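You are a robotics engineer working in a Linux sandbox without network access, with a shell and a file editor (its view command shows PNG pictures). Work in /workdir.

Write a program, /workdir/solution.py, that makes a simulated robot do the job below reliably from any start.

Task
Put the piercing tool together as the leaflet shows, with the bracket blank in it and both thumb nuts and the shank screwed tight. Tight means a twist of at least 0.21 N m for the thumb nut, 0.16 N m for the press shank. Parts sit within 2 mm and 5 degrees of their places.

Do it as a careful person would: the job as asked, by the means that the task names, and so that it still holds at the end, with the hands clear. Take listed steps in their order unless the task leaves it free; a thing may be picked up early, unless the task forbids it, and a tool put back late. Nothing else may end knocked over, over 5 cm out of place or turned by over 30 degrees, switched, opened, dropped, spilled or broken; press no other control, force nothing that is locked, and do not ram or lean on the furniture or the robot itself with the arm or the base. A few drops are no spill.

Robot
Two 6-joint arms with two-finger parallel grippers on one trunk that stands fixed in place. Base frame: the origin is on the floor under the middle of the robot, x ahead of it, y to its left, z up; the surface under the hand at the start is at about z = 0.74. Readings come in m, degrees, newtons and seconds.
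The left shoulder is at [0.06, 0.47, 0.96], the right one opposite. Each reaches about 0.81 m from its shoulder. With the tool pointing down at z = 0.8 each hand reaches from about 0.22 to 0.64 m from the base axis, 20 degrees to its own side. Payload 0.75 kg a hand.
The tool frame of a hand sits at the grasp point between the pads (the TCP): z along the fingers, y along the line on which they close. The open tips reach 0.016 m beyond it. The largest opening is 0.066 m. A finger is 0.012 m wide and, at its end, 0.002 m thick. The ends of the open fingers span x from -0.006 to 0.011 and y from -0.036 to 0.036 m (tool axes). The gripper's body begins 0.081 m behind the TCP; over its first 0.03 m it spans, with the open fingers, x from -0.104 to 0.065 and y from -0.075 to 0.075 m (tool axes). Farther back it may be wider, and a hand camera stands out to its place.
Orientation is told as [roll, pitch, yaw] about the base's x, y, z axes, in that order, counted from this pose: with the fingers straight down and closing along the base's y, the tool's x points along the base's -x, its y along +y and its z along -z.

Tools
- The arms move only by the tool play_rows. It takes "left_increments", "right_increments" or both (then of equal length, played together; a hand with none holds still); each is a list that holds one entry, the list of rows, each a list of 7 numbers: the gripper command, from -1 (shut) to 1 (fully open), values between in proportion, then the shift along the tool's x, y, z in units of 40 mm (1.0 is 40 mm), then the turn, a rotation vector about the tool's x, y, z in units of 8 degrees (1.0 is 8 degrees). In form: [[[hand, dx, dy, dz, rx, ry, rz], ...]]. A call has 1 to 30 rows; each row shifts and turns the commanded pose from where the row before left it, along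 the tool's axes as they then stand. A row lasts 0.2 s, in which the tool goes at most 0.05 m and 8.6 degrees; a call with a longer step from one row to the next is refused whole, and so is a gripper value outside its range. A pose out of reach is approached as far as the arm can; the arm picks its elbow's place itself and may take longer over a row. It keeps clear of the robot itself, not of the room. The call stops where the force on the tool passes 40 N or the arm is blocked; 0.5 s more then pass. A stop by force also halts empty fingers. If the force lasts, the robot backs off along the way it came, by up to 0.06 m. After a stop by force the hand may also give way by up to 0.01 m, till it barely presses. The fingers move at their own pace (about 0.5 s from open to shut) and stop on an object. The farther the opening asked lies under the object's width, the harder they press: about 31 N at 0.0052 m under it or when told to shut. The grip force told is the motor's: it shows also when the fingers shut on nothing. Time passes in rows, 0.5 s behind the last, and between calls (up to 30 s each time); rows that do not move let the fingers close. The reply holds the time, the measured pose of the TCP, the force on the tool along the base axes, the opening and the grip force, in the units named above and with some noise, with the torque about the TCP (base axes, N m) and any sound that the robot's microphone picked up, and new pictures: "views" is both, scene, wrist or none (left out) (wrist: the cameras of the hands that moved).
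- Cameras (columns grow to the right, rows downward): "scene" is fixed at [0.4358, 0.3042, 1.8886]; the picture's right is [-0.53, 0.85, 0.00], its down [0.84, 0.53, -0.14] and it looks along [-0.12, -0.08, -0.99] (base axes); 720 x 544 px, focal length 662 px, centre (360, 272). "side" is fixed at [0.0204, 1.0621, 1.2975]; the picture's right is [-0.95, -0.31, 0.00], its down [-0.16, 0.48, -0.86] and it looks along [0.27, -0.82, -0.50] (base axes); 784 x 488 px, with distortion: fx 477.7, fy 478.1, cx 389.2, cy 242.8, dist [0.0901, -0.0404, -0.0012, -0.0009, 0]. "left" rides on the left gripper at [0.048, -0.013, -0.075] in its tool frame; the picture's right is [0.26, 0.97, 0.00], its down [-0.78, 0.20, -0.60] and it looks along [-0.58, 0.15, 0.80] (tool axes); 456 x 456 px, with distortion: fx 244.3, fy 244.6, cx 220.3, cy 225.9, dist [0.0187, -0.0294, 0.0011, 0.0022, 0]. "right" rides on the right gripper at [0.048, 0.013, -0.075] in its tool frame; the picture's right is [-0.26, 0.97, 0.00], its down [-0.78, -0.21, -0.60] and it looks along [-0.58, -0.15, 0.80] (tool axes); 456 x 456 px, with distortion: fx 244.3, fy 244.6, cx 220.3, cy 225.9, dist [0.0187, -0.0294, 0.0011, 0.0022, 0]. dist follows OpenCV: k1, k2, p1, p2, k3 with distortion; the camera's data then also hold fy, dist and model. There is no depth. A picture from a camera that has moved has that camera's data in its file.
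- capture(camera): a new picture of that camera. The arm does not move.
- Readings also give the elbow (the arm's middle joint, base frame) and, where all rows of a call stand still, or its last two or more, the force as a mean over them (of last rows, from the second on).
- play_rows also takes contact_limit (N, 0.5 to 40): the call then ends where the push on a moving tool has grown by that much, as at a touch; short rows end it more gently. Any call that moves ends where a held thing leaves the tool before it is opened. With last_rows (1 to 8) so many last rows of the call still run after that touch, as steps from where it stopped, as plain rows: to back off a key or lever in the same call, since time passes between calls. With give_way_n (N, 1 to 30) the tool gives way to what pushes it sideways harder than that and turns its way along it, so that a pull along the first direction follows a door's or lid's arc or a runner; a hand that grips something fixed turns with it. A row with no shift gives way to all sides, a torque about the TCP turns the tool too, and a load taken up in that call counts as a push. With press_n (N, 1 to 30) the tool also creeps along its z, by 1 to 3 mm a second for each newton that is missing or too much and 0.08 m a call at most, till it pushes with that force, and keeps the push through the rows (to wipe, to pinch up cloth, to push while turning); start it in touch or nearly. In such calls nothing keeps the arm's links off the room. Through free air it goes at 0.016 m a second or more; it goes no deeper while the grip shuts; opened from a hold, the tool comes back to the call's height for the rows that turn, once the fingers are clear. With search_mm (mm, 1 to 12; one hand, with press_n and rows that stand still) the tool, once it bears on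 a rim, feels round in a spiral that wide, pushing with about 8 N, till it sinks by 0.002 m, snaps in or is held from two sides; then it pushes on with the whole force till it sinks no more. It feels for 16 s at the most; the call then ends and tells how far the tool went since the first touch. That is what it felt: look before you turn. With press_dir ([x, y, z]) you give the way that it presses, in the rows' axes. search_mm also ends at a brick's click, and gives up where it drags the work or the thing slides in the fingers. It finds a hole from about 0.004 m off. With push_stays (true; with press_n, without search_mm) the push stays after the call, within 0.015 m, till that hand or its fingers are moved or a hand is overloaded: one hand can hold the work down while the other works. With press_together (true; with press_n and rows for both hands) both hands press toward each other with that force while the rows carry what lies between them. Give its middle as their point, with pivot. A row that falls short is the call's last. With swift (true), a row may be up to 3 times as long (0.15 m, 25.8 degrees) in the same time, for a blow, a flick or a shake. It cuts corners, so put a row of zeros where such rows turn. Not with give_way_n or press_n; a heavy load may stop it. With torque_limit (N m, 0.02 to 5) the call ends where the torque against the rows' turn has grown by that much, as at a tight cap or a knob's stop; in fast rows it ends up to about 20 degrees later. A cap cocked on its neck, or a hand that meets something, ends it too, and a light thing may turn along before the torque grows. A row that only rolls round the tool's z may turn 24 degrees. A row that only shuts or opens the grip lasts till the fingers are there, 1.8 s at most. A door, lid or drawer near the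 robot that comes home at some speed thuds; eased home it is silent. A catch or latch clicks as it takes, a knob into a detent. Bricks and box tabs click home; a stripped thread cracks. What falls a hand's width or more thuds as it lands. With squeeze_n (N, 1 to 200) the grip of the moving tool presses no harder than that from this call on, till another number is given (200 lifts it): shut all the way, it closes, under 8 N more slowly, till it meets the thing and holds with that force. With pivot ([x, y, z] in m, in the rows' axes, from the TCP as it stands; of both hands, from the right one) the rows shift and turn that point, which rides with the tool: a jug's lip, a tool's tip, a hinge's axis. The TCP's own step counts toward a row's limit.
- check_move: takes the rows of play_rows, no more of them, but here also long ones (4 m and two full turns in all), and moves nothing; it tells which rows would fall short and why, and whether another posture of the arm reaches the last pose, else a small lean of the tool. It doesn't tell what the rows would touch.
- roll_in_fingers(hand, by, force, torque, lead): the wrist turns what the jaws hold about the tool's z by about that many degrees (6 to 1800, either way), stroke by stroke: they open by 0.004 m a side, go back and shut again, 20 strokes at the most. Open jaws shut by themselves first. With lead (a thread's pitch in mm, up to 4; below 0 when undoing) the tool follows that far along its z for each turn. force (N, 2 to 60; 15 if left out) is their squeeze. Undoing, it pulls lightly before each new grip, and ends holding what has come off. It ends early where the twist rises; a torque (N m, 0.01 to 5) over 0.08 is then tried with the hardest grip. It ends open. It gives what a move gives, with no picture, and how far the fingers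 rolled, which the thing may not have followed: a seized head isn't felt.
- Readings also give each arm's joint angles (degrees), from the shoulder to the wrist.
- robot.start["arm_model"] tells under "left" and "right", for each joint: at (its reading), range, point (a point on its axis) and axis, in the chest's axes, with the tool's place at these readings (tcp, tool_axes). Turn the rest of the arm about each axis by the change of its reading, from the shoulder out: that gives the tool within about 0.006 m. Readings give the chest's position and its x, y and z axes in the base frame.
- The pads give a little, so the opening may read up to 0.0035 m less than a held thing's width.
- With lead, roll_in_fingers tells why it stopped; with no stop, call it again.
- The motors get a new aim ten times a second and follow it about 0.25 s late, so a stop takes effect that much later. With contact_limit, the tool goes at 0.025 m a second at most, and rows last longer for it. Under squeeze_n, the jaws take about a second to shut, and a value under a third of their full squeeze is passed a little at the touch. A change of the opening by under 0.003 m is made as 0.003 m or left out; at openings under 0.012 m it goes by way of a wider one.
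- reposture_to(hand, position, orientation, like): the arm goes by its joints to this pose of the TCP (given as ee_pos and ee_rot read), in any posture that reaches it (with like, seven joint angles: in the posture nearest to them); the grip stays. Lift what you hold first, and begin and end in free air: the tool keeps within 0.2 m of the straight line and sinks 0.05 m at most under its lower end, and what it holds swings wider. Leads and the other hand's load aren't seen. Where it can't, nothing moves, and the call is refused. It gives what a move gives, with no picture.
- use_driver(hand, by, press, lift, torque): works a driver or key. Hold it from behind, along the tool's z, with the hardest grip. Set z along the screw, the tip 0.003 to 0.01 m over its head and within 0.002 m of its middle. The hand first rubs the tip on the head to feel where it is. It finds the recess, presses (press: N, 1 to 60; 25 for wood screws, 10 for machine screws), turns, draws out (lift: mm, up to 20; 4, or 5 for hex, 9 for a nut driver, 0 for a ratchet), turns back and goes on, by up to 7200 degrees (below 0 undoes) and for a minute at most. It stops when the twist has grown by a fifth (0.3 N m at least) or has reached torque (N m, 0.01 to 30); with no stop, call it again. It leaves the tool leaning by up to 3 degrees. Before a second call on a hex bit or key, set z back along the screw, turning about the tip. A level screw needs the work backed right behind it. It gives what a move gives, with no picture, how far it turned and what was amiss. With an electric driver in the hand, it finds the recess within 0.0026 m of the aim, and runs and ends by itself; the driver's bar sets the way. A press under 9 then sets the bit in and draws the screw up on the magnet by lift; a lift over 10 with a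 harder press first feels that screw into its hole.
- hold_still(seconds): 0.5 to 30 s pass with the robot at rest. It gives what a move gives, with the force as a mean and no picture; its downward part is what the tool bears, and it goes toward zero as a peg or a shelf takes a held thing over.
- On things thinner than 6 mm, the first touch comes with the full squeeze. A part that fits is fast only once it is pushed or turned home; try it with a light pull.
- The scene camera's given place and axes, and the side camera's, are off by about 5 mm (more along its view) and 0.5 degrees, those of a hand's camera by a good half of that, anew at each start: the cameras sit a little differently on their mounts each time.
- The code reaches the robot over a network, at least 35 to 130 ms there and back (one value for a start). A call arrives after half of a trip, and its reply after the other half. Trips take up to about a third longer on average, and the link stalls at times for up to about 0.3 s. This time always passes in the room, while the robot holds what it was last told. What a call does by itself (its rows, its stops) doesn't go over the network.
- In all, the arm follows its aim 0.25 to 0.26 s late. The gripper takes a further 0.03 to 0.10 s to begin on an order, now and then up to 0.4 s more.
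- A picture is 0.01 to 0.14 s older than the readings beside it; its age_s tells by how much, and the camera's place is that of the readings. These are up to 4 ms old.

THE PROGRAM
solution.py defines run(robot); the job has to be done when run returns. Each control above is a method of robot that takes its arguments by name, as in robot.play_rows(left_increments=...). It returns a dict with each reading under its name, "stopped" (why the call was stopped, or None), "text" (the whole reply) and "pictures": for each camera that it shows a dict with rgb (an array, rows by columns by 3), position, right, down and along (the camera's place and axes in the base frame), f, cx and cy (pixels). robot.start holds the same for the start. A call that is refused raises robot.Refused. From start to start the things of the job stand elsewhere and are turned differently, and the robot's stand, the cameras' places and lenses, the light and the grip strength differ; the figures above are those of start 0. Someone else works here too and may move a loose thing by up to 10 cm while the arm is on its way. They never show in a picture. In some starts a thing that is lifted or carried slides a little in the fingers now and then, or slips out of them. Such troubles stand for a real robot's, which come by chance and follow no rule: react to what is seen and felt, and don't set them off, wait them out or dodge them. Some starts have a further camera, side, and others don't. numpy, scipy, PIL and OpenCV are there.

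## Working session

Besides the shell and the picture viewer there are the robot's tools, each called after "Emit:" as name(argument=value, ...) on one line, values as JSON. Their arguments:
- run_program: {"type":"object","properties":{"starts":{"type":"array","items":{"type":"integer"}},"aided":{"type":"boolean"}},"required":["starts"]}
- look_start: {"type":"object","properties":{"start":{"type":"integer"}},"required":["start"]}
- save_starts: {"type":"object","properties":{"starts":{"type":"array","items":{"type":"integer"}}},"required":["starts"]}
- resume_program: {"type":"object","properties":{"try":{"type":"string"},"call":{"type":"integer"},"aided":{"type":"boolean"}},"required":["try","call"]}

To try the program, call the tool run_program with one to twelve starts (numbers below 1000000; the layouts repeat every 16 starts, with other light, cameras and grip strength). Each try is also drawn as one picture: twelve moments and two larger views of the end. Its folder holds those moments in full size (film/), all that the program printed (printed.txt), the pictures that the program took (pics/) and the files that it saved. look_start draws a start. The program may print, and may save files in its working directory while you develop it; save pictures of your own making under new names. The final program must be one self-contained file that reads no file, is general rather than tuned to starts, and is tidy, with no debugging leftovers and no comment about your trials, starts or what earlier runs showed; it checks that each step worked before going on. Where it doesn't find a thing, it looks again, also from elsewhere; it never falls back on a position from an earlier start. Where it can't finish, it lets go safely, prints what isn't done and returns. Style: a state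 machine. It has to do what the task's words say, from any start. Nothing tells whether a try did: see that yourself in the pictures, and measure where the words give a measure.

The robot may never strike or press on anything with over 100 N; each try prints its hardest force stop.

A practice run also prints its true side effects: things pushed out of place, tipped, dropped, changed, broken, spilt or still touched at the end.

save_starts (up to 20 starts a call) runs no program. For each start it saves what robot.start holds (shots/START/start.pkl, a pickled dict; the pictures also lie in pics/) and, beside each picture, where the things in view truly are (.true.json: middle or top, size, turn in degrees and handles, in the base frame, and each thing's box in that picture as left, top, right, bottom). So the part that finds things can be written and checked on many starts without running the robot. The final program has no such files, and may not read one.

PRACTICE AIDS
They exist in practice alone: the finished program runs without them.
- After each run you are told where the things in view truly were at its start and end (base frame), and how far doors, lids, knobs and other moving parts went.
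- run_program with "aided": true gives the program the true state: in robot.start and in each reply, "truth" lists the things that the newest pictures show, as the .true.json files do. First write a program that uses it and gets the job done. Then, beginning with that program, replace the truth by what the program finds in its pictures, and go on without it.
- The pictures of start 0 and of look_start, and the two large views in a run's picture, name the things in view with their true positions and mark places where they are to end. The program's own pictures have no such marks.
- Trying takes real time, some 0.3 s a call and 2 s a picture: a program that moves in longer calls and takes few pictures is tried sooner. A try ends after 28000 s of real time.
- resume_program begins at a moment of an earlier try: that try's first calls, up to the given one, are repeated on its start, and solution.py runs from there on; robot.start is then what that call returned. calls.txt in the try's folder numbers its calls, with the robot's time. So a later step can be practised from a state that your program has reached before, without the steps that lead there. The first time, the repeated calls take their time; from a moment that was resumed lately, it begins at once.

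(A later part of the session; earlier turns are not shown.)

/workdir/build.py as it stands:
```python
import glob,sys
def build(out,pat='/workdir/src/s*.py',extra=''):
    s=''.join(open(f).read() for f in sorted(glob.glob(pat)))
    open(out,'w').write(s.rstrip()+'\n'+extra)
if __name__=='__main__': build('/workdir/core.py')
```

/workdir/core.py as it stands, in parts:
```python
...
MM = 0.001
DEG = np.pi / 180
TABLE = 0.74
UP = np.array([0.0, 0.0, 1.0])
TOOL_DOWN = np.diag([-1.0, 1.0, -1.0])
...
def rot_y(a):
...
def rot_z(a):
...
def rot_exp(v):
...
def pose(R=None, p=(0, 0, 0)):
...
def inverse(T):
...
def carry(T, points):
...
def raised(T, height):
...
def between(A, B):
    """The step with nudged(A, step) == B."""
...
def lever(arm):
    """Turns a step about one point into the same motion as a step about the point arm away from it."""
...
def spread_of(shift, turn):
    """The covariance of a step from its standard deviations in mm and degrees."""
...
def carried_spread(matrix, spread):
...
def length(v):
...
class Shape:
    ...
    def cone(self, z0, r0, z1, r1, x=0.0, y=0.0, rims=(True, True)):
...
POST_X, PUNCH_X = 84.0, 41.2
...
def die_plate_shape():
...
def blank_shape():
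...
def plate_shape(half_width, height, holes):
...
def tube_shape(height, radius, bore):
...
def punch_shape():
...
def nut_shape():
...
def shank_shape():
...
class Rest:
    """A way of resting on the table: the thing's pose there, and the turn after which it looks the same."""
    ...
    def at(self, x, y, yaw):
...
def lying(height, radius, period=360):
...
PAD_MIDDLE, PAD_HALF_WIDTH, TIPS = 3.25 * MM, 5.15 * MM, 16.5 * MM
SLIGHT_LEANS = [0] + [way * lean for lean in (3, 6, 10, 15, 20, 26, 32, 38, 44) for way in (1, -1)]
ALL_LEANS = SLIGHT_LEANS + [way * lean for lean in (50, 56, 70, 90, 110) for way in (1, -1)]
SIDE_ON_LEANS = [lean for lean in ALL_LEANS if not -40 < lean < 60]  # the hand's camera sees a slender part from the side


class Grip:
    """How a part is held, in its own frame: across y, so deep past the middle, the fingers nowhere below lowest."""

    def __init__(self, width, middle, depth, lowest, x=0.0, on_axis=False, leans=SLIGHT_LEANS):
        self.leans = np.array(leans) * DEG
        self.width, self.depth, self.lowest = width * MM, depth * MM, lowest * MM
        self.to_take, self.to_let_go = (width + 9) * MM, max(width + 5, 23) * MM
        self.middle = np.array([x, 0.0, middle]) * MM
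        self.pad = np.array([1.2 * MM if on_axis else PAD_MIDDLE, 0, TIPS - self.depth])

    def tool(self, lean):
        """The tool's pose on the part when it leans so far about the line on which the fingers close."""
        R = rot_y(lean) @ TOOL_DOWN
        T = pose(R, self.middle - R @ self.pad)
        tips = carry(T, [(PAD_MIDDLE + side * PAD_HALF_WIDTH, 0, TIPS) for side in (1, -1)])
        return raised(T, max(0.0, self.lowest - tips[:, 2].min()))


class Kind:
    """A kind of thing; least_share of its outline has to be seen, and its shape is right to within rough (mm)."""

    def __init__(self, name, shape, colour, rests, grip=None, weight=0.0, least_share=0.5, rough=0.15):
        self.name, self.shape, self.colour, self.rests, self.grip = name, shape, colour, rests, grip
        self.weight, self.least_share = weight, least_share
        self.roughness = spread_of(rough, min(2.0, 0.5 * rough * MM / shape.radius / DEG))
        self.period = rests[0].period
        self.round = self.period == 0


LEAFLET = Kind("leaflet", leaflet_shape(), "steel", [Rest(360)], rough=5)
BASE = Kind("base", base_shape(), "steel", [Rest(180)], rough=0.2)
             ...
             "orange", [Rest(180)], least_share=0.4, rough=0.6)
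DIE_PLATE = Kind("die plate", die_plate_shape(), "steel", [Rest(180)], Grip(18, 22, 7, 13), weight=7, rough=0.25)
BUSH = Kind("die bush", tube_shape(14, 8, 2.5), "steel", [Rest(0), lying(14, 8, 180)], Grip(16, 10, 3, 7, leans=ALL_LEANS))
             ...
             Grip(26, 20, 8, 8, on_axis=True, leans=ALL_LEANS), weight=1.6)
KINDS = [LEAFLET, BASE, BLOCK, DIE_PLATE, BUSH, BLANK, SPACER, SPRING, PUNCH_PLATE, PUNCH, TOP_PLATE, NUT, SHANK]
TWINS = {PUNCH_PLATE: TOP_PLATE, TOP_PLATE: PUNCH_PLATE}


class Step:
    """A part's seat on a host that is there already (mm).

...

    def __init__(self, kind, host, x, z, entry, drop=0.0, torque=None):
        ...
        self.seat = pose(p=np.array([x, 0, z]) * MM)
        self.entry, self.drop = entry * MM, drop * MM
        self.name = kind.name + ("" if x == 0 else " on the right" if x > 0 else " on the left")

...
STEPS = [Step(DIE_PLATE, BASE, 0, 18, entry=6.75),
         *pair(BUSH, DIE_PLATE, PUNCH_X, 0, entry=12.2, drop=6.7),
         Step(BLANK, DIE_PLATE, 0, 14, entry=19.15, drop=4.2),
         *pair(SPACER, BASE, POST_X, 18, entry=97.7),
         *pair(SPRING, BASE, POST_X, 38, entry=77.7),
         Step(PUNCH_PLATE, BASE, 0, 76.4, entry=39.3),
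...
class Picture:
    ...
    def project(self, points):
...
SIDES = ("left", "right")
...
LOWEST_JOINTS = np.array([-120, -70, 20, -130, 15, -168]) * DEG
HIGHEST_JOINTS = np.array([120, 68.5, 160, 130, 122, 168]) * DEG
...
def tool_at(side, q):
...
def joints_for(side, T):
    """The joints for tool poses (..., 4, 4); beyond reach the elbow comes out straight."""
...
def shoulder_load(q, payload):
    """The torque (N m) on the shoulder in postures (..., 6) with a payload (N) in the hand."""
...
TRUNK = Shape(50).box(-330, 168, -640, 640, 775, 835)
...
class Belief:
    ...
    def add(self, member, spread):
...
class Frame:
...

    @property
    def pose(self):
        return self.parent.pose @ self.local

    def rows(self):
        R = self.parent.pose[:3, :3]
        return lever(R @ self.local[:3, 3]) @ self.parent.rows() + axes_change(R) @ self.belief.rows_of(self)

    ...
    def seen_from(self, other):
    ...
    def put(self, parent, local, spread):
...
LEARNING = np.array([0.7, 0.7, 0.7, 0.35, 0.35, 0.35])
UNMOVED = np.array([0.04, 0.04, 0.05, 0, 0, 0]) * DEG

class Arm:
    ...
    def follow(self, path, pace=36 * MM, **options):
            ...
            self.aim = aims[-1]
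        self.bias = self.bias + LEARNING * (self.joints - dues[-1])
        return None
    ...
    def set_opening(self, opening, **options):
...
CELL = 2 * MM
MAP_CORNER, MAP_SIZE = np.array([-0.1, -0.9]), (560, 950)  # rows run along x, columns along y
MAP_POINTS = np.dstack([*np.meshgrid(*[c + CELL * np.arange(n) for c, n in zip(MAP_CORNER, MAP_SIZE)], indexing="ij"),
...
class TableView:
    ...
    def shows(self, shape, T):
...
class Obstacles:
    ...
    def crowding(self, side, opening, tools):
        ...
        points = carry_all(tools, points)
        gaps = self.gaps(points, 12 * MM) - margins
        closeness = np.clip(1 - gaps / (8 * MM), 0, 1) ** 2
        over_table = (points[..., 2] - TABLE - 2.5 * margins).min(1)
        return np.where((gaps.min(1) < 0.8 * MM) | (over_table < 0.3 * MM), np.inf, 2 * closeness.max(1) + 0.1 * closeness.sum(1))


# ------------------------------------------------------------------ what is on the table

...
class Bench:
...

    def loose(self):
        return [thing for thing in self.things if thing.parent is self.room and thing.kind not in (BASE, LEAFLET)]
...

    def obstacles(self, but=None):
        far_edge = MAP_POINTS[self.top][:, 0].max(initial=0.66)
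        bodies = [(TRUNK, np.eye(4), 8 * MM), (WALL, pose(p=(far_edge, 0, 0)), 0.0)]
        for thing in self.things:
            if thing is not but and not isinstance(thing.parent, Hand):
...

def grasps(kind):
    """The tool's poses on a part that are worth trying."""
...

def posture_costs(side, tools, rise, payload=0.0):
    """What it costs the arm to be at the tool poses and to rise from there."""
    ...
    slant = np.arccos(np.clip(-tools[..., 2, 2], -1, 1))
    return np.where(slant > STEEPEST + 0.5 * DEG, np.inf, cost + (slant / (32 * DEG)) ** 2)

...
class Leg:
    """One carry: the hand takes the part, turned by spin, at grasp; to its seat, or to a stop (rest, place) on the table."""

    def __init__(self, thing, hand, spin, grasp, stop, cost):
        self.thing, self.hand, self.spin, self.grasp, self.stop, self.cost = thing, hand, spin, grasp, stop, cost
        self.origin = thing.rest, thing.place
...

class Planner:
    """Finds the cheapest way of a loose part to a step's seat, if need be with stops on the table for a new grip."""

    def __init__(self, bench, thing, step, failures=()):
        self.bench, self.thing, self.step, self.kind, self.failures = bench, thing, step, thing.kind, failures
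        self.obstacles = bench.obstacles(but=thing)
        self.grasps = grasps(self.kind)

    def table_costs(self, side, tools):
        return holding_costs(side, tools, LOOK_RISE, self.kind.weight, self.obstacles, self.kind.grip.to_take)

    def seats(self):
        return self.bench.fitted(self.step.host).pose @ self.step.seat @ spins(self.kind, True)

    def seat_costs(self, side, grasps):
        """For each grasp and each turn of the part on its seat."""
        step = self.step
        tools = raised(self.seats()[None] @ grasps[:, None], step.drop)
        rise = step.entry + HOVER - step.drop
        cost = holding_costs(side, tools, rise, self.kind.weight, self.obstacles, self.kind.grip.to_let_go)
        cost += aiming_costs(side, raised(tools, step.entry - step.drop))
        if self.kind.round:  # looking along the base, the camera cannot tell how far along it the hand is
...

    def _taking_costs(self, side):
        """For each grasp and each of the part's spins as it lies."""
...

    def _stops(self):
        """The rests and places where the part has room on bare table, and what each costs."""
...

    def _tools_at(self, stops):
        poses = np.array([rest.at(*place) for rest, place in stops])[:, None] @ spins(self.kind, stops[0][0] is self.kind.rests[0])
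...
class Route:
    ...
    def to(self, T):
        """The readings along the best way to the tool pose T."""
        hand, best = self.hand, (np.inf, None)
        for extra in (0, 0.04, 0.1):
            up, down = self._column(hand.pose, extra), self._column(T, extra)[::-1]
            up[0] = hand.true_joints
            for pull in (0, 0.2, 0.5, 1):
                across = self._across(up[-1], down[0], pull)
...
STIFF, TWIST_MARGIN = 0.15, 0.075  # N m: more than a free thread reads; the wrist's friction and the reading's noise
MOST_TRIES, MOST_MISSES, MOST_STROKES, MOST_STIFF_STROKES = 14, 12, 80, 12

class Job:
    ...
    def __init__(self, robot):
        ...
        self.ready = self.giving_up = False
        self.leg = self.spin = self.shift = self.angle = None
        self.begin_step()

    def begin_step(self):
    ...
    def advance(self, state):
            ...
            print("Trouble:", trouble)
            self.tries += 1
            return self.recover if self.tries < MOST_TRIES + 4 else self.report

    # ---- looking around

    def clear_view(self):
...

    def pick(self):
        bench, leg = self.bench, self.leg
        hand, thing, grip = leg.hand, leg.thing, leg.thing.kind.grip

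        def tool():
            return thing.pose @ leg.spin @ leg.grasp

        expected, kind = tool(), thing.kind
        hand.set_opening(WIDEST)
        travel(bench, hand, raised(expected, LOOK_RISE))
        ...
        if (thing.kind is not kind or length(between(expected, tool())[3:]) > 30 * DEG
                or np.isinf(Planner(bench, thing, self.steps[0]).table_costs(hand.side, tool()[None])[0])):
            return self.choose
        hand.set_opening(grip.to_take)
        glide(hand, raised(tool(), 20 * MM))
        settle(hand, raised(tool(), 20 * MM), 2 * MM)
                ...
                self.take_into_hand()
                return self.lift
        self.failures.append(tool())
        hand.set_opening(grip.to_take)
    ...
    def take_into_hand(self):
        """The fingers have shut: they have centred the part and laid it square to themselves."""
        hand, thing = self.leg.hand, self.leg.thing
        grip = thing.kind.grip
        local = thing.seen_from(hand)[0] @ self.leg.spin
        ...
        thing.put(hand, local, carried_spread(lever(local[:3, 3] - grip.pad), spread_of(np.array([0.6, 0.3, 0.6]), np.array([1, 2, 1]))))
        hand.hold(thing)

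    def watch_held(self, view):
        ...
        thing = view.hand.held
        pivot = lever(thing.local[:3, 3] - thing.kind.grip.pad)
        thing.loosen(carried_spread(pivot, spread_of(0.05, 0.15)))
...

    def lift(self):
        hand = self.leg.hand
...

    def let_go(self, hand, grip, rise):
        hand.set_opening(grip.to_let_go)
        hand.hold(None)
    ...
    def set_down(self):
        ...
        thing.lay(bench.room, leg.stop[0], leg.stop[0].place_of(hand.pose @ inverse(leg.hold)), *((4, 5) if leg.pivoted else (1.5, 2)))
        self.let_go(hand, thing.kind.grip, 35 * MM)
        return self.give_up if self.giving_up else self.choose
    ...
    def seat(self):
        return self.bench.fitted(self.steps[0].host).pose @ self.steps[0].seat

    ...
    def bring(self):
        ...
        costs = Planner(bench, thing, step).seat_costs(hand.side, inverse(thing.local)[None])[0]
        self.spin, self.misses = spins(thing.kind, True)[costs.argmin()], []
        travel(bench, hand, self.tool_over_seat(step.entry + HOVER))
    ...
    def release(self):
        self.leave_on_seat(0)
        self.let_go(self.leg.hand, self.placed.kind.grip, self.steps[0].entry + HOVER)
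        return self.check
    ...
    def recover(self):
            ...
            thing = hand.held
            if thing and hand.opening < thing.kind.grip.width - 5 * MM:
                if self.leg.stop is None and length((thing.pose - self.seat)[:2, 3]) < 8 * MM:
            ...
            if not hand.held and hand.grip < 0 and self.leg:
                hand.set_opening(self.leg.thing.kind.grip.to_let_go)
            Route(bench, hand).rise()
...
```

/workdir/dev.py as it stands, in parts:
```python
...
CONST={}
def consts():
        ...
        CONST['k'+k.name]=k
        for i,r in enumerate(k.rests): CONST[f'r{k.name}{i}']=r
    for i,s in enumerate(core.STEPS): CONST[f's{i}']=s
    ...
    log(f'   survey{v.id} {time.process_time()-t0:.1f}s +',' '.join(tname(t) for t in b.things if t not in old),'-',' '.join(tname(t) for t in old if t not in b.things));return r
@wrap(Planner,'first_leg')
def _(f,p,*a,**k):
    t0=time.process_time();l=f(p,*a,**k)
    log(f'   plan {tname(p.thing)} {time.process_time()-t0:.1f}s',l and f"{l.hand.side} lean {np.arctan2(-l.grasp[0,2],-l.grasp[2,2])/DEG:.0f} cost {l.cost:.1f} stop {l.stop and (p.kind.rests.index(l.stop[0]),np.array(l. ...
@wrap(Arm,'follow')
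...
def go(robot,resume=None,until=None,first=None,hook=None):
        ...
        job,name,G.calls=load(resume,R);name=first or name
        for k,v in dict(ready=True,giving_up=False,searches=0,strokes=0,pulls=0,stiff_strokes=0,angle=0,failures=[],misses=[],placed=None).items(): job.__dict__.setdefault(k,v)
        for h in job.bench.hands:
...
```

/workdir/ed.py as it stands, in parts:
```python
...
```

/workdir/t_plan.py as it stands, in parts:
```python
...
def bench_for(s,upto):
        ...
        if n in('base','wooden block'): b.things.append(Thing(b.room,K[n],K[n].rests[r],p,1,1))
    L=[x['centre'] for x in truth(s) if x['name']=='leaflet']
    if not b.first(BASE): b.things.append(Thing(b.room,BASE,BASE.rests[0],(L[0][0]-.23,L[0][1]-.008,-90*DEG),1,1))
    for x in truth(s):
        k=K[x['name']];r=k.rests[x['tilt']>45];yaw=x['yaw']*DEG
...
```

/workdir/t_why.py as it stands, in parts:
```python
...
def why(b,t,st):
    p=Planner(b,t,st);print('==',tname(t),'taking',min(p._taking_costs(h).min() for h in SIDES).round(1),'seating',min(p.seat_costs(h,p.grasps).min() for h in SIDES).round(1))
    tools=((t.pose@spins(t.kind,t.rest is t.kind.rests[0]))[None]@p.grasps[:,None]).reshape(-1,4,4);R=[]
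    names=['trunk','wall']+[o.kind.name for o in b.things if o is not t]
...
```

```bash
cd /workdir; python - <<'E'
from ed import *
import pickle,numpy as np
B=np.array([x['bias'] for s in (0,1,3,4,7,8) for x in pickle.load(open(f'runs/023_start{s}/rec.pkl','rb')) if np.abs(x['goal']-x['q0']).max()>.1])
print(np.degrees(np.percentile(np.abs(B),[50,95,99.5],axis=0)).round(2))
between_marks('s27','SLIGHT_LEANS = [0]','class Kind:','''SLIGHT_LEANS = [0] + [way * lean for lean in (3, 6, 10, 15, 20, 26, 32, 38, 44) for way in (1, -1)]
ALL_LEANS = SLIGHT_LEANS + [way * lean for lean in (50, 56, 70, 80, 90, 100, 110) for way in (1, -1)]
SIDE_ON_LEANS = [lean for lean in ALL_LEANS if not -40 < lean < 60]  # the hand's camera sees a slender part from the side


class Grip:
    """How a part is held (mm): across y of one of the frames, so deep past the middle, the fingers nowhere below lowest."""

    def __init__(self, width, middle, depth, lowest, on_axis=False, leans=SLIGHT_LEANS, frames=(np.eye(4),)):
        self.width = width * MM
        self.to_take, self.to_let_go = (width + 9) * MM, max(width + 5, 23) * MM
        self.pad = np.array([1.2 * MM if on_axis else PAD_MIDDLE, 0, TIPS - depth * MM])
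        self.tools = np.array([frame @ self._tool(lean * DEG, middle * MM, lowest * MM) for frame in frames for lean in leans])

    def _tool(self, lean, middle, lowest):
        """The tool's pose when it leans so far about the line on which the fingers close."""
        R = rot_y(lean) @ TOOL_DOWN
        T = pose(R, middle * UP - R @ self.pad)
        tips = carry(T, [(PAD_MIDDLE + side * PAD_HALF_WIDTH, 0, TIPS) for side in (1, -1)])
        return raised(T, max(0.0, lowest - tips[:, 2].min()))


def frames_at(xs, yaws=(0,), rest=Rest(0)):
    """Frames for a grip: so far along x and so turned on the table, with the part at that rest."""
    return [inverse(rest.pose) @ pose(rot_z(yaw * DEG), (x * MM, 0, 0)) for x in xs for yaw in yaws]


''')
between_marks('s27','class Kind:','        self.roughness','''class Kind:
    """A kind of thing; least_share of its outline has to be seen, and its shape is right to within rough (mm).

    It is fitted in its grip, may be fetched from an awkward place in its other grip, and drawn nearer by its ends.
    """

    def __init__(self, name, shape, colour, rests, grip=None, other_grip=None, ends=None, weight=0.0, least_share=0.5, rough=0.15):
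        self.name, self.shape, self.colour, self.rests = name, shape, colour, rests
        self.grip, self.grips, self.ends = grip, [grip, other_grip] if other_grip else [grip], ends
        self.weight, self.least_share = weight, least_share
''')
between_marks('s27','DIE_PLATE = Kind(','KINDS = [','''DIE_PLATE = Kind("die plate", die_plate_shape(), "steel", [Rest(180)], Grip(18, 22, 7, 14.5),
                 ends=Grip(43.6, 6.5, 4, 2, frames=frames_at((-52, 52))), weight=7, rough=0.25)
BUSH = Kind("die bush", tube_shape(14, 8, 2.5), "steel", [Rest(0), lying(14, 8, 180)], Grip(16, 10, 3, 7, leans=ALL_LEANS))
BLANK = Kind("bracket blank", blank_shape(), "steel", [Rest(360)], Grip(11.5, 19.6, 3.6, 16, frames=frames_at((-5,), (0, 180))), rough=0.2)
SPACER = Kind("brass spacer", tube_shape(20, 11, 6.5), "brass", [Rest(0), lying(20, 11, 180)], Grip(22, 15, 4, 10, leans=ALL_LEANS))
SPRING = Kind("die spring", tube_shape(38, 11.5, 6.5), "red", [Rest(0), lying(38, 11.5, 180)],
              Grip(23, 28, 7, 18, leans=ALL_LEANS), least_share=0.45, rough=0.3)
PUNCH_PLATE = Kind("punch plate", plate_shape(19.85, 9.85, [(POST_X, 6.75), (PUNCH_X, 4.45)]), "steel", [Rest(180)],
                   Grip(40, 5.5, 4, 1.5), ends=Grip(40, 5.5, 4, 1.5, frames=frames_at((-88, -45, 45, 88))), weight=6.2, rough=0.25)
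PUNCH_LYING, SHANK_LYING = Rest(360, rot_y(84 * DEG), (-24, 0, 3)), lying(44, 13.2)
PUNCH = Kind("piercing punch", punch_shape(), "steel", [Rest(0), PUNCH_LYING], Grip(14, 43, 3, 37, leans=SIDE_ON_LEANS),
             Grip(48, 4.5, 4, 0.6, frames=frames_at((0,), (-90, 90), PUNCH_LYING)), least_share=0.33, rough=0.3)
TOP_PLATE = Kind("top plate", plate_shape(19.75, 15, [(POST_X, 6.65)]).cone(15, 4, 25, 4, rims=(False, True)), "steel", [Rest(180)],
                 Grip(40, 8, 6, 2), Grip(8, 20.5, 4, 16, leans=(-44, -32, -15, 15, 32, 44), frames=frames_at((0,), range(0, 180, 30))),
                 weight=3.5, rough=0.25)
NUT = Kind("thumb nut", nut_shape(), "brass", [Rest(0)], Grip(29.4, 9.5, 6, 3.5, on_axis=True), least_share=0.45)
SHANK = Kind("press shank", shank_shape(), "steel", [Rest(0), SHANK_LYING], Grip(26, 20, 8, 8, on_axis=True, leans=ALL_LEANS),
             Grip(44, 13, 6, 2, frames=frames_at((0,), (-90, 90), SHANK_LYING)), weight=1.6)
''')
sub('s27','''        self.entry, self.drop = entry * MM, drop * MM
''','''        self.place = HOST_PLACES[host] @ self.seat
        self.entry, self.drop = entry * MM, drop * MM
''')
sub('s27','''class Step:''','''HOST_PLACES = {host: pose(p=z * MM * UP) for host, z in ((BASE, 0), (DIE_PLATE, 18), (PUNCH_PLATE, 76.4), (TOP_PLATE, 86))}


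class Step:''')
sub('s27','''TWINS = {PUNCH_PLATE: TOP_PLATE, TOP_PLATE: PUNCH_PLATE}


HOST''','''TWINS = {PUNCH_PLATE: TOP_PLATE, TOP_PLATE: PUNCH_PLATE}
HOST''')
sub('s60','''    def obstacles(self, but=None):
        far_edge = MAP_POINTS[self.top][:, 0].max(initial=0.66)
        bodies = [(TRUNK, np.eye(4), 8 * MM), (WALL, pose(p=(far_edge, 0, 0)), 0.0)]
''','''    def obstacles(self, but=None, steps=()):
        """What a hand has to keep clear of, now or when those steps are done too."""
        far_edge = MAP_POINTS[self.top][:, 0].max(initial=0.66)
        bodies = [(TRUNK, np.eye(4), 6 * MM), (WALL, pose(p=(far_edge, 0, 0)), 0.0)]
        bodies += [(step.kind.shape, self.first(BASE).pose @ step.place, 2 * MM) for step in steps]
''')
between_marks('s55','        gaps = self.gaps(points, 12 * MM) - margins',None,'''        gaps = self.gaps(points, 12 * MM)
        closeness = np.maximum(1 - (gaps - margins) / (8 * MM), 0) ** 2
        over_table = (points[..., 2] - TABLE - 2.5 * margins).min(1)
        return np.where((gaps.min(1) < 0.5 * MM) | (over_table < 0.3 * MM), np.inf, 2 * closeness.max(1) ** 2 + 0.1 * closeness.sum(1))


''')
between_marks('s65','def grasps(kind):','def posture_costs','')
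sub('s65','return np.where(slant > STEEPEST + 0.5 * DEG, np.inf, cost + (slant / (32 * DEG)) ** 2)','''cost += (slant / (32 * DEG)) ** 2 + (np.maximum(slant - STEEPEST, 0) / (1.5 * DEG)) ** 2
    return np.where(slant > STEEPEST + 8 * DEG, np.inf, cost)''')
sub('s65','''the hand takes the part, turned by spin, at grasp;''','''the hand takes the part, turned by spin, at a grasp of the grip;''')
sub('s65','''hand, spin, grasp, stop, cost):
        self.thing, self.hand, self.spin, self.grasp, self.stop, self.cost = thing, hand, spin, grasp, stop, cost''','''hand, spin, grip, grasp, stop, cost):
        self.thing, self.hand, self.spin, self.grip, self.grasp = thing, hand, spin, grip, grasp
        self.stop, self.cost = stop, cost''')
between_marks('s65','class Planner:','    def seat_costs','''class Planner:
    """Finds the cheapest way of a loose part to a step's seat, if need be with stops on the table for a new grip.

    The earlier steps are those that are still to be done before this one. A hold is a hand with one grasp.
    """

    def __init__(self, bench, thing, step, failures=(), earlier=()):
        self.bench, self.thing, self.step, self.kind, self.failures = bench, thing, step, thing.kind, failures
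        self.obstacles = bench.obstacles(thing)
        self.later_obstacles = bench.obstacles(thing, earlier) if earlier else self.obstacles

    def table_costs(self, side, tools, grip, obstacles=None):
        return holding_costs(side, tools, LOOK_RISE, self.kind.weight, obstacles or self.obstacles, grip.to_take)

    def _spins(self, rest):
        return spins(self.kind, rest is self.kind.rests[0])

    def _for_each_hold(self, costs_of, grips=None):
        return np.concatenate([costs_of(side, grip) for side in SIDES for grip in grips or self.kind.grips])

''')
sub('s65','''        tools = raised(self.seats()[None] @ grasps[:, None], step.drop)''','''        tools = raised(self.bench.seat_of(step) @ spins(self.kind, True) @ grasps[:, None], step.drop)''')
sub('s65','''self.kind.weight, self.obstacles, self.kind.grip.to_let_go)''','''self.kind.weight, self.later_obstacles, self.kind.grip.to_let_go)''')
between_marks('s65','    def _taking_costs','    def _stops','''    def _taking_costs(self, obstacles, grips=None):
        """For each hold and each of the part's spins as it lies."""
        def costs_of(side, grip):
            tools = self.thing.pose @ self._spins(self.thing.rest) @ grip.tools[:, None]
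            costs = self.table_costs(side, tools, grip, obstacles) + 3 * (grip is not self.kind.grip)
            for failed in self.failures:
                alike = np.einsum("...ij,ij->...", tools[..., :3, :3], failed[:3, :3]) > 1 + 2 * np.cos(20 * DEG)
                costs += 1.5 * (alike & (np.linalg.norm(tools[..., :3, 3] - failed[:3, 3], axis=-1) < 40 * MM))
            return costs

        return self._for_each_hold(costs_of, grips)

''')
between_marks('s65','    def _tools_at',None,'''    def _holds_at(self, stops, costs_of):
        """What each hold costs at each of the stops, which have one rest."""
        poses = np.array([rest.at(*place) for rest, place in stops])[:, None] @ self._spins(stops[0][0])
        return self._for_each_hold(lambda side, grip: costs_of(side, poses @ grip.tools[:, None, None], grip).min(2)).T

    def _by_way_of_stops(self, taking, seating, at_once):
        """The costs of finishing from each hold, and the first stop on the best way; None where that goes at once to the seat."""
        stops, stop_costs = self._stops()
        if not stops:
            return at_once, None
        groups = [[stop for stop in stops if stop[0] is rest] for rest in self.kind.rests]
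        holds = np.vstack([self._holds_at(group, lambda side, tools, _: posture_costs(side, tools, LOOK_RISE, self.kind.weight))
                           for group in groups if group])
        checked = set()
        while True:
            finishing, choices = seating, []
            for straight in (seating, at_once):
                leaving = holds + finishing
                through = holds + (leaving.min(1) + stop_costs)[:, None]
                choices.append((np.where(through.min(0) < straight, through.argmin(0), -1), leaving))
                finishing = np.minimum(straight, through.min(0))
            hold, way = (taking + finishing).argmin(), []
            for first_stops, leaving in reversed(choices):
                if first_stops[hold] < 0:
                    break
                way.append(first_stops[hold])
                hold = leaving[way[-1]].argmin()
            if checked.issuperset(way) or np.isinf((taking + finishing).min()):
                return finishing, stops[way[0]] if way else None
            for k in set(way) - checked:
                holds[k] = self._holds_at([stops[k]], functools.partial(self.table_costs, obstacles=self.later_obstacles))[0]
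                checked.add(k)

    def way_out(self, leg):
        """A stop that is cheap to reach for the part in the hand; if there is none, the place where it was taken."""
        stops, costs = self._stops()
        for k, (rest, place) in enumerate(stops):
            costs[k] += posture_costs(leg.hand.side, rest.at(*place) @ self._spins(rest) @ leg.hold, LOOK_RISE, self.kind.weight).min()
        for k in np.argsort(costs)[:200]:
            if np.isfinite(self.stop_pose(leg, stops[k])[0]):
                return stops[k]
        return leg.origin

    def stop_pose(self, leg, stop):
        """What it costs to set down the held part at a stop, and the part's pose there."""
        rest, place = stop
        poses = rest.at(*place) @ self._spins(rest)
        costs = self.table_costs(leg.hand.side, raised(poses @ leg.hold, 3 * MM), leg.grip)
        return costs.min(), poses[costs.argmin()]

    def _cheapest_leg(self, by_spin, finishing, stop, grips):
        costs = by_spin.min(1) + finishing
        best = costs.argmin()
        if np.isinf(costs[best]):
            return None
        hand, grip, grasp = [(hand, grip, grasp) for hand in self.bench.hands for grip in grips for grasp in grip.tools][best]
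        return Leg(self.thing, hand, self._spins(self.thing.rest)[by_spin[best].argmin()], grip, grasp, stop, costs[best])

    def _first_leg(self, by_spin, early):
        seating = self._for_each_hold(lambda side, grip: self.seat_costs(side, grip.tools).min(1) if grip is self.kind.grip
                                      else np.full(len(grip.tools), np.inf))
        taking, finishing, stop = by_spin.min(1), seating + (np.inf if early else 0), None
        if (taking + finishing).min() > taking.min() + seating.min() + COST_OF_A_STOP:
            finishing, stop = self._by_way_of_stops(taking, seating, finishing)
        return self._cheapest_leg(by_spin, finishing, stop, self.kind.grips)

    def first_leg(self):
        """The first carry of the cheapest way, else a grip by which to draw the part nearer; None if there is neither."""
        leg, ends = self._first_leg(self._taking_costs(self.obstacles), False), [self.kind.ends]
        if leg is None and self.kind.ends:
            return self._cheapest_leg(self._taking_costs(self.obstacles, ends), 20.0, None, ends)
        return leg

    def early_leg(self):
        """A carry to a stop now, if the earlier steps would bar the way to the part where it lies; else None."""
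        later = self._taking_costs(self.later_obstacles)
        if later.min() < 2.5:
            return None
        now = self._taking_costs(self.obstacles)
        if later.min() <= now.min() + 1.5:
            return None
        early, late = self._first_leg(now, True), self._first_leg(later, False)
        return early if early and (late is None or early.cost < late.cost - 1) else None


''')
sub('s60','''    def loose(self):''','''    def seat_of(self, step):
        base = self.first(BASE)
        host = next((thing for thing in self.things if thing.kind is step.host and thing.parent is base), None)
        return host.pose @ step.seat if host else base.pose @ step.place

    def loose(self):''')
sub('s80','return self.bench.fitted(self.steps[0].host).pose @ self.steps[0].seat','return self.bench.seat_of(self.steps[0])')
sub('s70','''        hand, best = self.hand, (np.inf, None)
''','''        hand, best = self.hand, (np.inf, None)
        utmost = np.clip(joints_for(hand.side, T), LOWEST_JOINTS - 2 * DEG, HIGHEST_JOINTS + 2 * DEG)
        if length(between(tool_at(hand.side, utmost), T)[:3]) > 3 * MM:
            raise Trouble("the " + hand.side + " hand cannot reach there")
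''')
sub('s45','self.bias = self.bias + LEARNING * (self.joints - dues[-1])','self.bias = np.clip(self.bias + LEARNING * (self.joints - dues[-1]), -MOST_BIAS, MOST_BIAS)')
sub('s45','UNMOVED =','MOST_BIAS = np.array([1, 1, 1.2, 2, 2, 2]) * DEG  # beyond that, something is in the way\nUNMOVED =')
# job
sub('s80','''        self.tries += 1
        if self.tries > MOST_TRIES:
            return self.give_up
        bench.survey(self.clear_view())
        legs =''','''        if self.tries >= MOST_TRIES:
            return self.give_up
        bench.survey(self.clear_view())
        self.leg = self.early_leg()
        if self.leg:
            self.early_carries += 1
            return self.pick
        self.tries += 1
        legs =''')
sub('s80','''    def pick(self):
        bench, leg = self.bench, self.leg
        hand, thing, grip = leg.hand, leg.thing, leg.thing.kind.grip
''','''    def early_leg(self):
        """A carry that takes a later step's part out of a place where the growing tool would bar the way to it."""
        for thing in self.bench.loose() if self.early_carries < MOST_EARLY_CARRIES else []:
            due = next((k for k, step in enumerate(self.steps) if step.kind is thing.kind), 0)
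            leg = due and Planner(self.bench, thing, self.steps[due], self.failures, self.steps[:due]).early_leg()
            if leg:
                return leg
        return None

    def pick(self):
        bench, leg = self.bench, self.leg
        hand, thing, grip = leg.hand, leg.thing, leg.grip
''')
sub('s80','MOST_STIFF_STROKES = 14, 12, 80, 12','MOST_STIFF_STROKES, MOST_EARLY_CARRIES = 14, 12, 80, 12, 10')
sub('s80','        self.leg = self.spin = self.shift = self.angle = None\n','        self.leg = self.spin = self.shift = self.angle = None\n        self.early_carries = 0\n')
sub('s80','table_costs(hand.side, tool()[None])','table_costs(hand.side, tool()[None], grip)')
sub('s80','''                return self.lift
''','''                return self.drag if grip is kind.ends else self.lift
''')
between_marks('s80','        hand, thing = self.leg.hand, self.leg.thing\n        grip = thing.kind.grip','        hand.hold(thing)','''        leg = self.leg
        hand, thing, spot = leg.hand, leg.thing, carry(leg.grasp, leg.grip.pad)
        local = thing.seen_from(hand)[0] @ leg.spin
        R = rot_exp(np.cross(local[:3, :3] @ leg.grasp[:3, 1], [0, 1, 0])) @ local[:3, :3]
        local = pose(R, carry(local, spot) * [1, 0, 1] - R @ spot)
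        thing.put(hand, local, carried_spread(lever(local[:3, 3] - leg.grip.pad), spread_of(np.array([0.6, 0.3, 0.6]), np.array([1, 2, 1]))))
''')
sub('s80','pivot = lever(thing.local[:3, 3] - thing.kind.grip.pad)','pivot = lever(thing.local[:3, 3] - self.leg.grip.pad)')
sub('s80','''    def lift(self):''','''    def drag(self):
        hand, thing = self.leg.hand, self.leg.thing
        drag_nearer(self.bench, hand, shoulder_load(hand.joints, hand.payload) - 1.5)
        thing.lay(self.bench.room, thing.rest, thing.place, 4, 5)
        self.let_go(35 * MM)
        return self.choose

    def lift(self):''')
sub('s80','''    def let_go(self, hand, grip, rise):
        hand.set_opening(grip.to_let_go)''','''    def let_go(self, rise):
        hand = self.leg.hand
        hand.set_opening(self.leg.grip.to_let_go)''')
sub('s80','self.let_go(hand, thing.kind.grip, 35 * MM)','self.let_go(35 * MM)')
sub('s80','self.let_go(self.leg.hand, self.placed.kind.grip, self.steps[0].entry + HOVER)','self.let_go(self.steps[0].entry + HOVER)')
sub('s80','''        self.spin, self.misses = spins''','''        if np.isinf(costs.min()):
            raise Trouble("the " + thing.kind.name + " cannot be brought to its seat as it is held")
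        self.spin, self.misses = spins''')
sub('s80','hand.opening < thing.kind.grip.width - 5 * MM','hand.opening < self.leg.grip.width - 5 * MM')
sub('s80','hand.set_opening(self.leg.thing.kind.grip.to_let_go)','hand.set_opening(self.leg.grip.to_let_go)')
sub('s80','self.placed.kind.grip','self.leg.grip',0)
sub('dev.py',"        for i,r in enumerate(k.rests)","        for i,g in enumerate(k.grips+[k.ends]):\n            if g: CONST[f'g{k.name}{i}']=g\n        for i,r in enumerate(k.rests)")
sub('dev.py',"@wrap(Planner,'first_leg')","@wrap(Planner,'_cheapest_leg')")
sub('dev.py','''    t0=time.process_time();l=f(p,*a,**k)
    log(f'   plan {tname(p.thing)} {time.process_time()-t0:.1f}s',l and f"{l.hand.side} lean''','''    l=f(p,*a,**k)
    log(f'   plan {tname(p.thing)}',l and f"{l.hand.side} {'' if l.grip is p.kind.grip else 'OTHER '}lean''')
sub('dev.py','ready=True,','ready=True,early_carries=0,')
sub('t_plan.py',"    L=[x['centre'] for x in truth(s) if x['name']=='leaflet']\n","    L=[x['centre'] for x in truth(s) if x['name']=='leaflet']\n    if s in(6,14): b.things=[t for t in b.things if t.kind is not BASE]\n")
sub('t_plan.py',"L[0][0]-.23,L[0][1]-.008,-90*DEG","L[0][0]-.21,L[0][1]+.02*(s==6),-90*DEG")
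E
cat > t_all.py <<'E'
from t_plan import *
for s in map(int,sys.argv[1:]):
    out=[];b0=bench_for(s,0);t0=time.process_time()
    f=lambda t,l:tname(t)+(':%.0f'%l.cost+'s'*bool(l.stop)+'o'*(l.grip is not t.kind.grip) if l else ':NONE')
    for i in (0,1,3,4,6,8,9,11,12,14):
        b=bench_for(s,i);st=STEPS[i]
        for t in b.loose():
            if t.kind is st.kind:
                l=Planner(b,t,st).first_leg()
                if l is None or l.cost>17.5 or l.grip is not t.kind.grip: out.append(f(t,l))
        for t in b0.loose():
            if t.kind is st.kind and i:
                l=Planner(b0,t,st,(),STEPS[:i]).early_leg()
                if l: out.append('EARLY '+f(t,l))
    print(s,'%.0fs'%(time.process_time()-t0),' '.join(out),flush=True)
E
python build.py; python t_all.py 0 1 2 3 4 5 6 7 > v/o1.txt 2>&1 & sleep 2; python t_all.py 8 9 10 11 12 13 14 15 > v/o2.txt 2>&1; wait; tail -n 8 v/o1.txt v/o2.txt
```

```text
[[0.13 0.17 0.24 0.08 0.15 0.14]
 [0.49 0.61 0.9  0.35 0.66 0.48]
 [0.75 0.99 1.65 0.57 1.07 0.73]]
==> v/o1.txt <==
0 20s 
1 9s 
2 9s die plate(396,257,-103):30s punch plate(704,329,135):18
3 9s punch/(675,-182,-82):21so
4 10s 
5 8s punch/(577,139,129):18s
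6 3s shank/(602,-179,23):NONE
7 14s punch/(593,73,36):NONE top plate(691,-191,74):11so

==> v/o2.txt <==
8 10s punch/(490,56,72):NONE
9 8s shank/(685,-217,114):18so
10 10s 
11 11s top plate(638,-258,128):9so
12 9s 
13 8s 
14 10s die bush(510,-26):NONE
15 9s die plate(445,282,-14):NONE
```

```bash
cd /workdir; python - <<'E'
from ed import *
sub('s45','np.array([1, 1, 1.2, 2, 2, 2])','np.array([1, 1.2, 1.6, 2, 2, 2])')
sub('t_why.py',"min(p._taking_costs(h).min() for h in SIDES).round(1),'seating',min(p.seat_costs(h,p.grasps).min()","p._taking_costs(p.obstacles).min().round(1),'seating',min(p.seat_costs(h,t.kind.grip.tools).min()")
sub('t_why.py',"p.grasps[:,None]","t.kind.grip.tools[:,None]")
from t_plan import *
for s,near in ((7,(593,73)),(8,(490,56)),(5,(577,139))):
    b=bench_for(s,0);t=min(b.loose(),key=lambda t:length(np.array(t.place[:2])*1e3-near));p=Planner(b,t,STEPS[9],(),STEPS[:9])
    now,later=p._taking_costs(p.obstacles),p._taking_costs(p.later_obstacles);e=p._first_leg(now,True);print(now.min(),later.min(),e and e.cost,len(p._stops()[0]))
E
python t_why.py 6:14 14:1 15:0 2:0
```

```text
3.859004068146204 inf None 3301
inf inf None 2648
0.1792033655719635 1.9388020880375285 None 3057
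== shank/(602,-179,23) taking inf seating 1.2
   r slant 20 c0.4 gap -13.2 leaflet pt [-108.   22.  -96.] table 3.2
   r slant 10 c0.1 gap -21.1 leaflet pt [-108.   22.  -96.] table 4.1
== die bush(510,-26) taking inf seating 3.8
   r slant 26 c1.5 gap -1.7 base pt [  9. -18.  11.] table 7.0
   r slant 20 c0.5 gap -1.9 base pt [-28.  75. -81.] table 7.0
   r slant 15 c0.5 gap -2.1 base pt [ 9. 18. 11.] table 7.0
== die plate(445,282,-14) taking inf seating 0.4
   l slant 20 c2.0 gap -3.0 base pt [-2. 14. 16.] table 14.5
   l slant 3 c0.0 gap -3.4 base pt [  5. -22. -62.] table 14.7
   l slant 10 c0.1 gap -3.5 base pt [ 22. -22. -62.] table 14.5
```

```bash
cd /workdir; python - <<'E'
from ed import *
sub('s60','self.first(BASE).pose @ step.place, 2 * MM)','self.first(BASE).pose @ step.place, 0.0)')
between_marks('s65','    def _taking_costs','            for failed in','''    def _ways_to_take(self):
        """The part's spins as it lies, each also with the hand askew, which the shutting fingers then set right."""
        skews = (0, 14 * DEG, -14 * DEG) if self.thing.rest.period and self.kind.weight < 2 else (0,)
        return [(spin, skew) for skew in skews for spin in self._spins(self.thing.rest)]

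    def _taking_costs(self, obstacles, grips=None):
        """For each hold and each way to take the part."""
        def costs_of(side, grip):
            tools = np.stack([skewed(self.thing.pose @ spin @ grip.tools, grip.pad, skew) for spin, skew in ways], 1)
            costs = self.table_costs(side, tools, grip, obstacles) + 3 * (grip is not self.kind.grip)
            costs += [4 * bool(skew) for _, skew in ways]
''')
sub('s65','''        return self._for_each_hold(costs_of, grips)''','''        ways = self._ways_to_take()
        return self._for_each_hold(costs_of, grips)''')
sub('s65','self._spins(self.thing.rest)[by_spin[best].argmin()], grip','*self._ways_to_take()[by_spin[best].argmin()], grip')
sub('s65','by_spin','by_way',0)
sub('s65','''hand, spin, grip, grasp, stop, cost):
        self.thing, self.hand, self.spin, self.grip, self.grasp = thing, hand, spin, grip, grasp
''','''hand, spin, skew, grip, grasp, stop, cost):
        self.thing, self.hand, self.spin, self.skew, self.grip, self.grasp = thing, hand, spin, skew, grip, grasp
''')
sub('s65','''    @property
    def pivoted(self):''','''    @property
    def tool(self):
        """The tool's pose on the part where that lies."""
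        return skewed(self.thing.pose @ self.spin @ self.grasp, self.grip.pad, self.skew)

    @property
    def pivoted(self):''')
sub('s65','''def posture_costs(''','''def skewed(tools, point, angle):
    """The tool poses, turned about the vertical through that point of theirs."""
    turned = pose(rot_z(angle)) @ tools
    turned[..., :3, 3] += (tools - turned)[..., :3, :] @ [*point, 1]
    return turned


def posture_costs(''')
sub('s80','''
        def tool():
            return thing.pose @ leg.spin @ leg.grasp

''','')
sub('s80','tool()','leg.tool',0)
sub('s80','''        hand.set_opening(grip.to_take)
        glide(hand, raised(leg.tool, 20''','''        hand.set_opening(grip.to_take + 3 * MM * bool(leg.skew))
        glide(hand, raised(leg.tool, 20''')
sub('s80','''        hand.set_opening(grip.to_take)
        glide(hand, raised(hand.pose, LOOK_RISE))''','''        hand.set_opening(grip.to_take + 3 * MM * bool(leg.skew))
        glide(hand, raised(hand.pose, LOOK_RISE))''')
sub('dev.py',"else 'OTHER '}lean","else 'OTHER '}{'SKEW '*bool(l.skew)}lean")
sub('t_all.py',"+'o'*","+'k'*bool(l.skew)+'o'*")
E
cat > t_x.py <<'E'
import build; build.build('core.py')
from dev import *
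for s in (3,5,7,8,6):
    f=sorted(glob.glob(f'runs/023_start{s}/w/c*_choose.pk'),key=lambda f:int(f.split('/c')[-1].split('_')[0]))[0]
    job,name,n=load(f,FakeRobot());job.early_carries=0;t0=time.process_time();print('start',s,n);l=job.early_leg();print(l and tname(l.thing),'%.1fs'%(time.process_time()-t0))
E
python t_x.py; python t_all.py 6
```

```text
start 3 27
None 0.9s
start 5 27
   plan punch/(578,139,130) left lean 80 cost 15.9 stop (1, array([303., -68.,  60.]))
   plan punch/(578,139,130) left SKEW lean -80 cost 19.9 stop (1, array([303., -68.,  60.]))
punch/(578,139,130) 2.1s
start 7 25
   plan punch/(594,77,37) left OTHER lean -84 cost 20.4 stop (1, array([ 303., -112.,   60.]))
   plan punch/(594,77,37) None
punch/(594,77,37) 1.0s
start 8 27
None 0.7s
start 6 25
None 0.8s
6 5s shank/(602,-179,23):23sko
```

```bash
cd /workdir; grep "survey" runs/023_start8/log.txt | grep -v "+  - $" | cut -c1-420 | sed -n 2,8p; python - <<'E'
from dev import *
o=[]
for r,n,xy in (('023_start8',25,(.49,.056)),('023_start3',764,(.196,.15))):
    job,v=view_at(r,n);p=v.picture;u=p.project(carry(inverse(v.camera.pose),np.array([*xy,.75]))).astype(int);w=50 if n==25 else 100
    a=p.rgb[max(0,u[1]-w):u[1]+w,u[0]-w:u[0]+w,::-1].astype(np.uint8);o.append(cv2.resize(a,(500,500),interpolation=cv2.INTER_CUBIC))
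cv2.imwrite('v/a.png',np.hstack(o))
E
```

```text
[23 77s]    survey23 2.3s + top plate(619,-261,31) punch plate(518,381,104) die plate(292,293,81) block(436,-118,90) blank(370,447,168) shank/(414,-256,131) nut(549,153) nut(417,-354) die spring(628,446) die spring(250,458) nut(261,152) spacer(379,283) punch/(296,81,-144) die bush(549,25) die bush(529,249) - 
[410 641s]    survey410 0.3s + die bush(496,72) - 
[423 682s]    survey423 0.2s + spacer(260,149) - 
[425 688s]    survey425 0.3s + nut(548,153) nut(422,-356) - 
[701 1132s]    survey701 0.3s + shank/(413,-254,131) - 
[707 1151s]    survey707 0.3s + die bush(496,72) - 
[718 1186s]    survey718 0.3s + shank/(414,-255,131) - 
```

View /workdir/v/a.png

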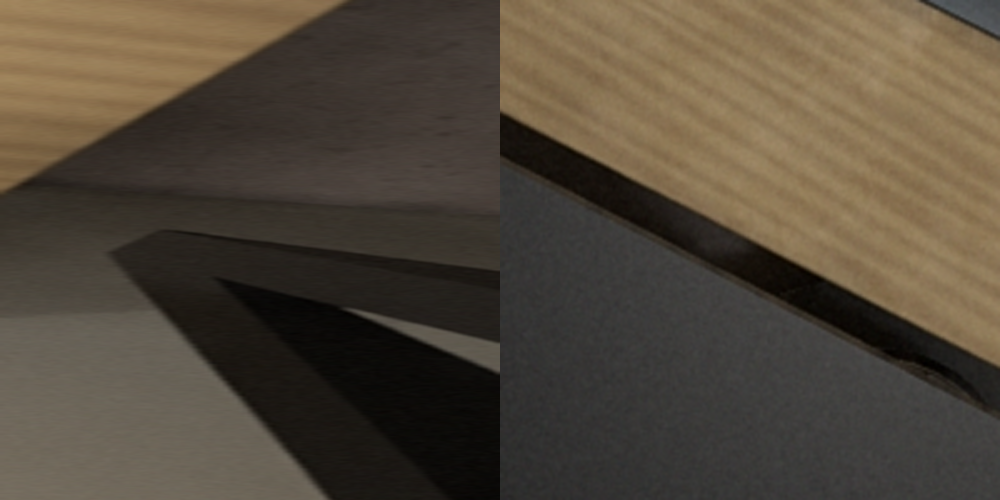

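```bash
cd /workdir; cat > t_x.py <<'E'
import build; build.build('core.py')
from dev import *
o=[]
for r,n,xy in (('023_start8',23,(.49,.056)),('023_start8',707,(.49,.056))):
    job,v=view_at(r,n);p=v.picture;u=p.project(carry(inverse(v.camera.pose),np.array([*xy,.75]))).astype(int);w=45 if n==23 else 80
    a=cv2.getRectSubPix(p.rgb[:,:,::-1].astype(np.uint8),(2*w,2*w),(float(u[0]),float(u[1])));o.append(cv2.resize(a,(400,400),interpolation=cv2.INTER_CUBIC))
    b=job.bench;t=TableView(p,v.camera.pose,[(x.kind.shape,x.pose,4*MM) for x in b.things if x not in b.loose()]);c=((np.array(xy)-MAP_CORNER)/CELL).astype(int)
    m=np.dstack([t.colours['steel'],t.known*.4,t.colours['red']])[c[0]-30:c[0]+30,c[1]-30:c[1]+30]
    o.append(cv2.resize((m*255).astype(np.uint8),(400,400),interpolation=cv2.INTER_NEAREST))
    f=t.match_all_ways(PUNCH,PUNCH.rests[1],xy,.01,t.known);print(f and (f.place,f.gain,f.likeness,t.shows(PUNCH.shape,f.pose)))
cv2.imwrite('v/a.png',np.hstack(o))
E
python t_x.py
```

```text
((np.float64(0.494), np.float64(0.058), np.float64(1.3460901025308654)), np.float32(55.407516), np.float32(0.94100404), np.False_)
((np.float64(0.492), np.float64(0.058), np.float64(1.3460901025308654)), np.float32(74.82546), np.float32(0.9464739), np.False_)
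```

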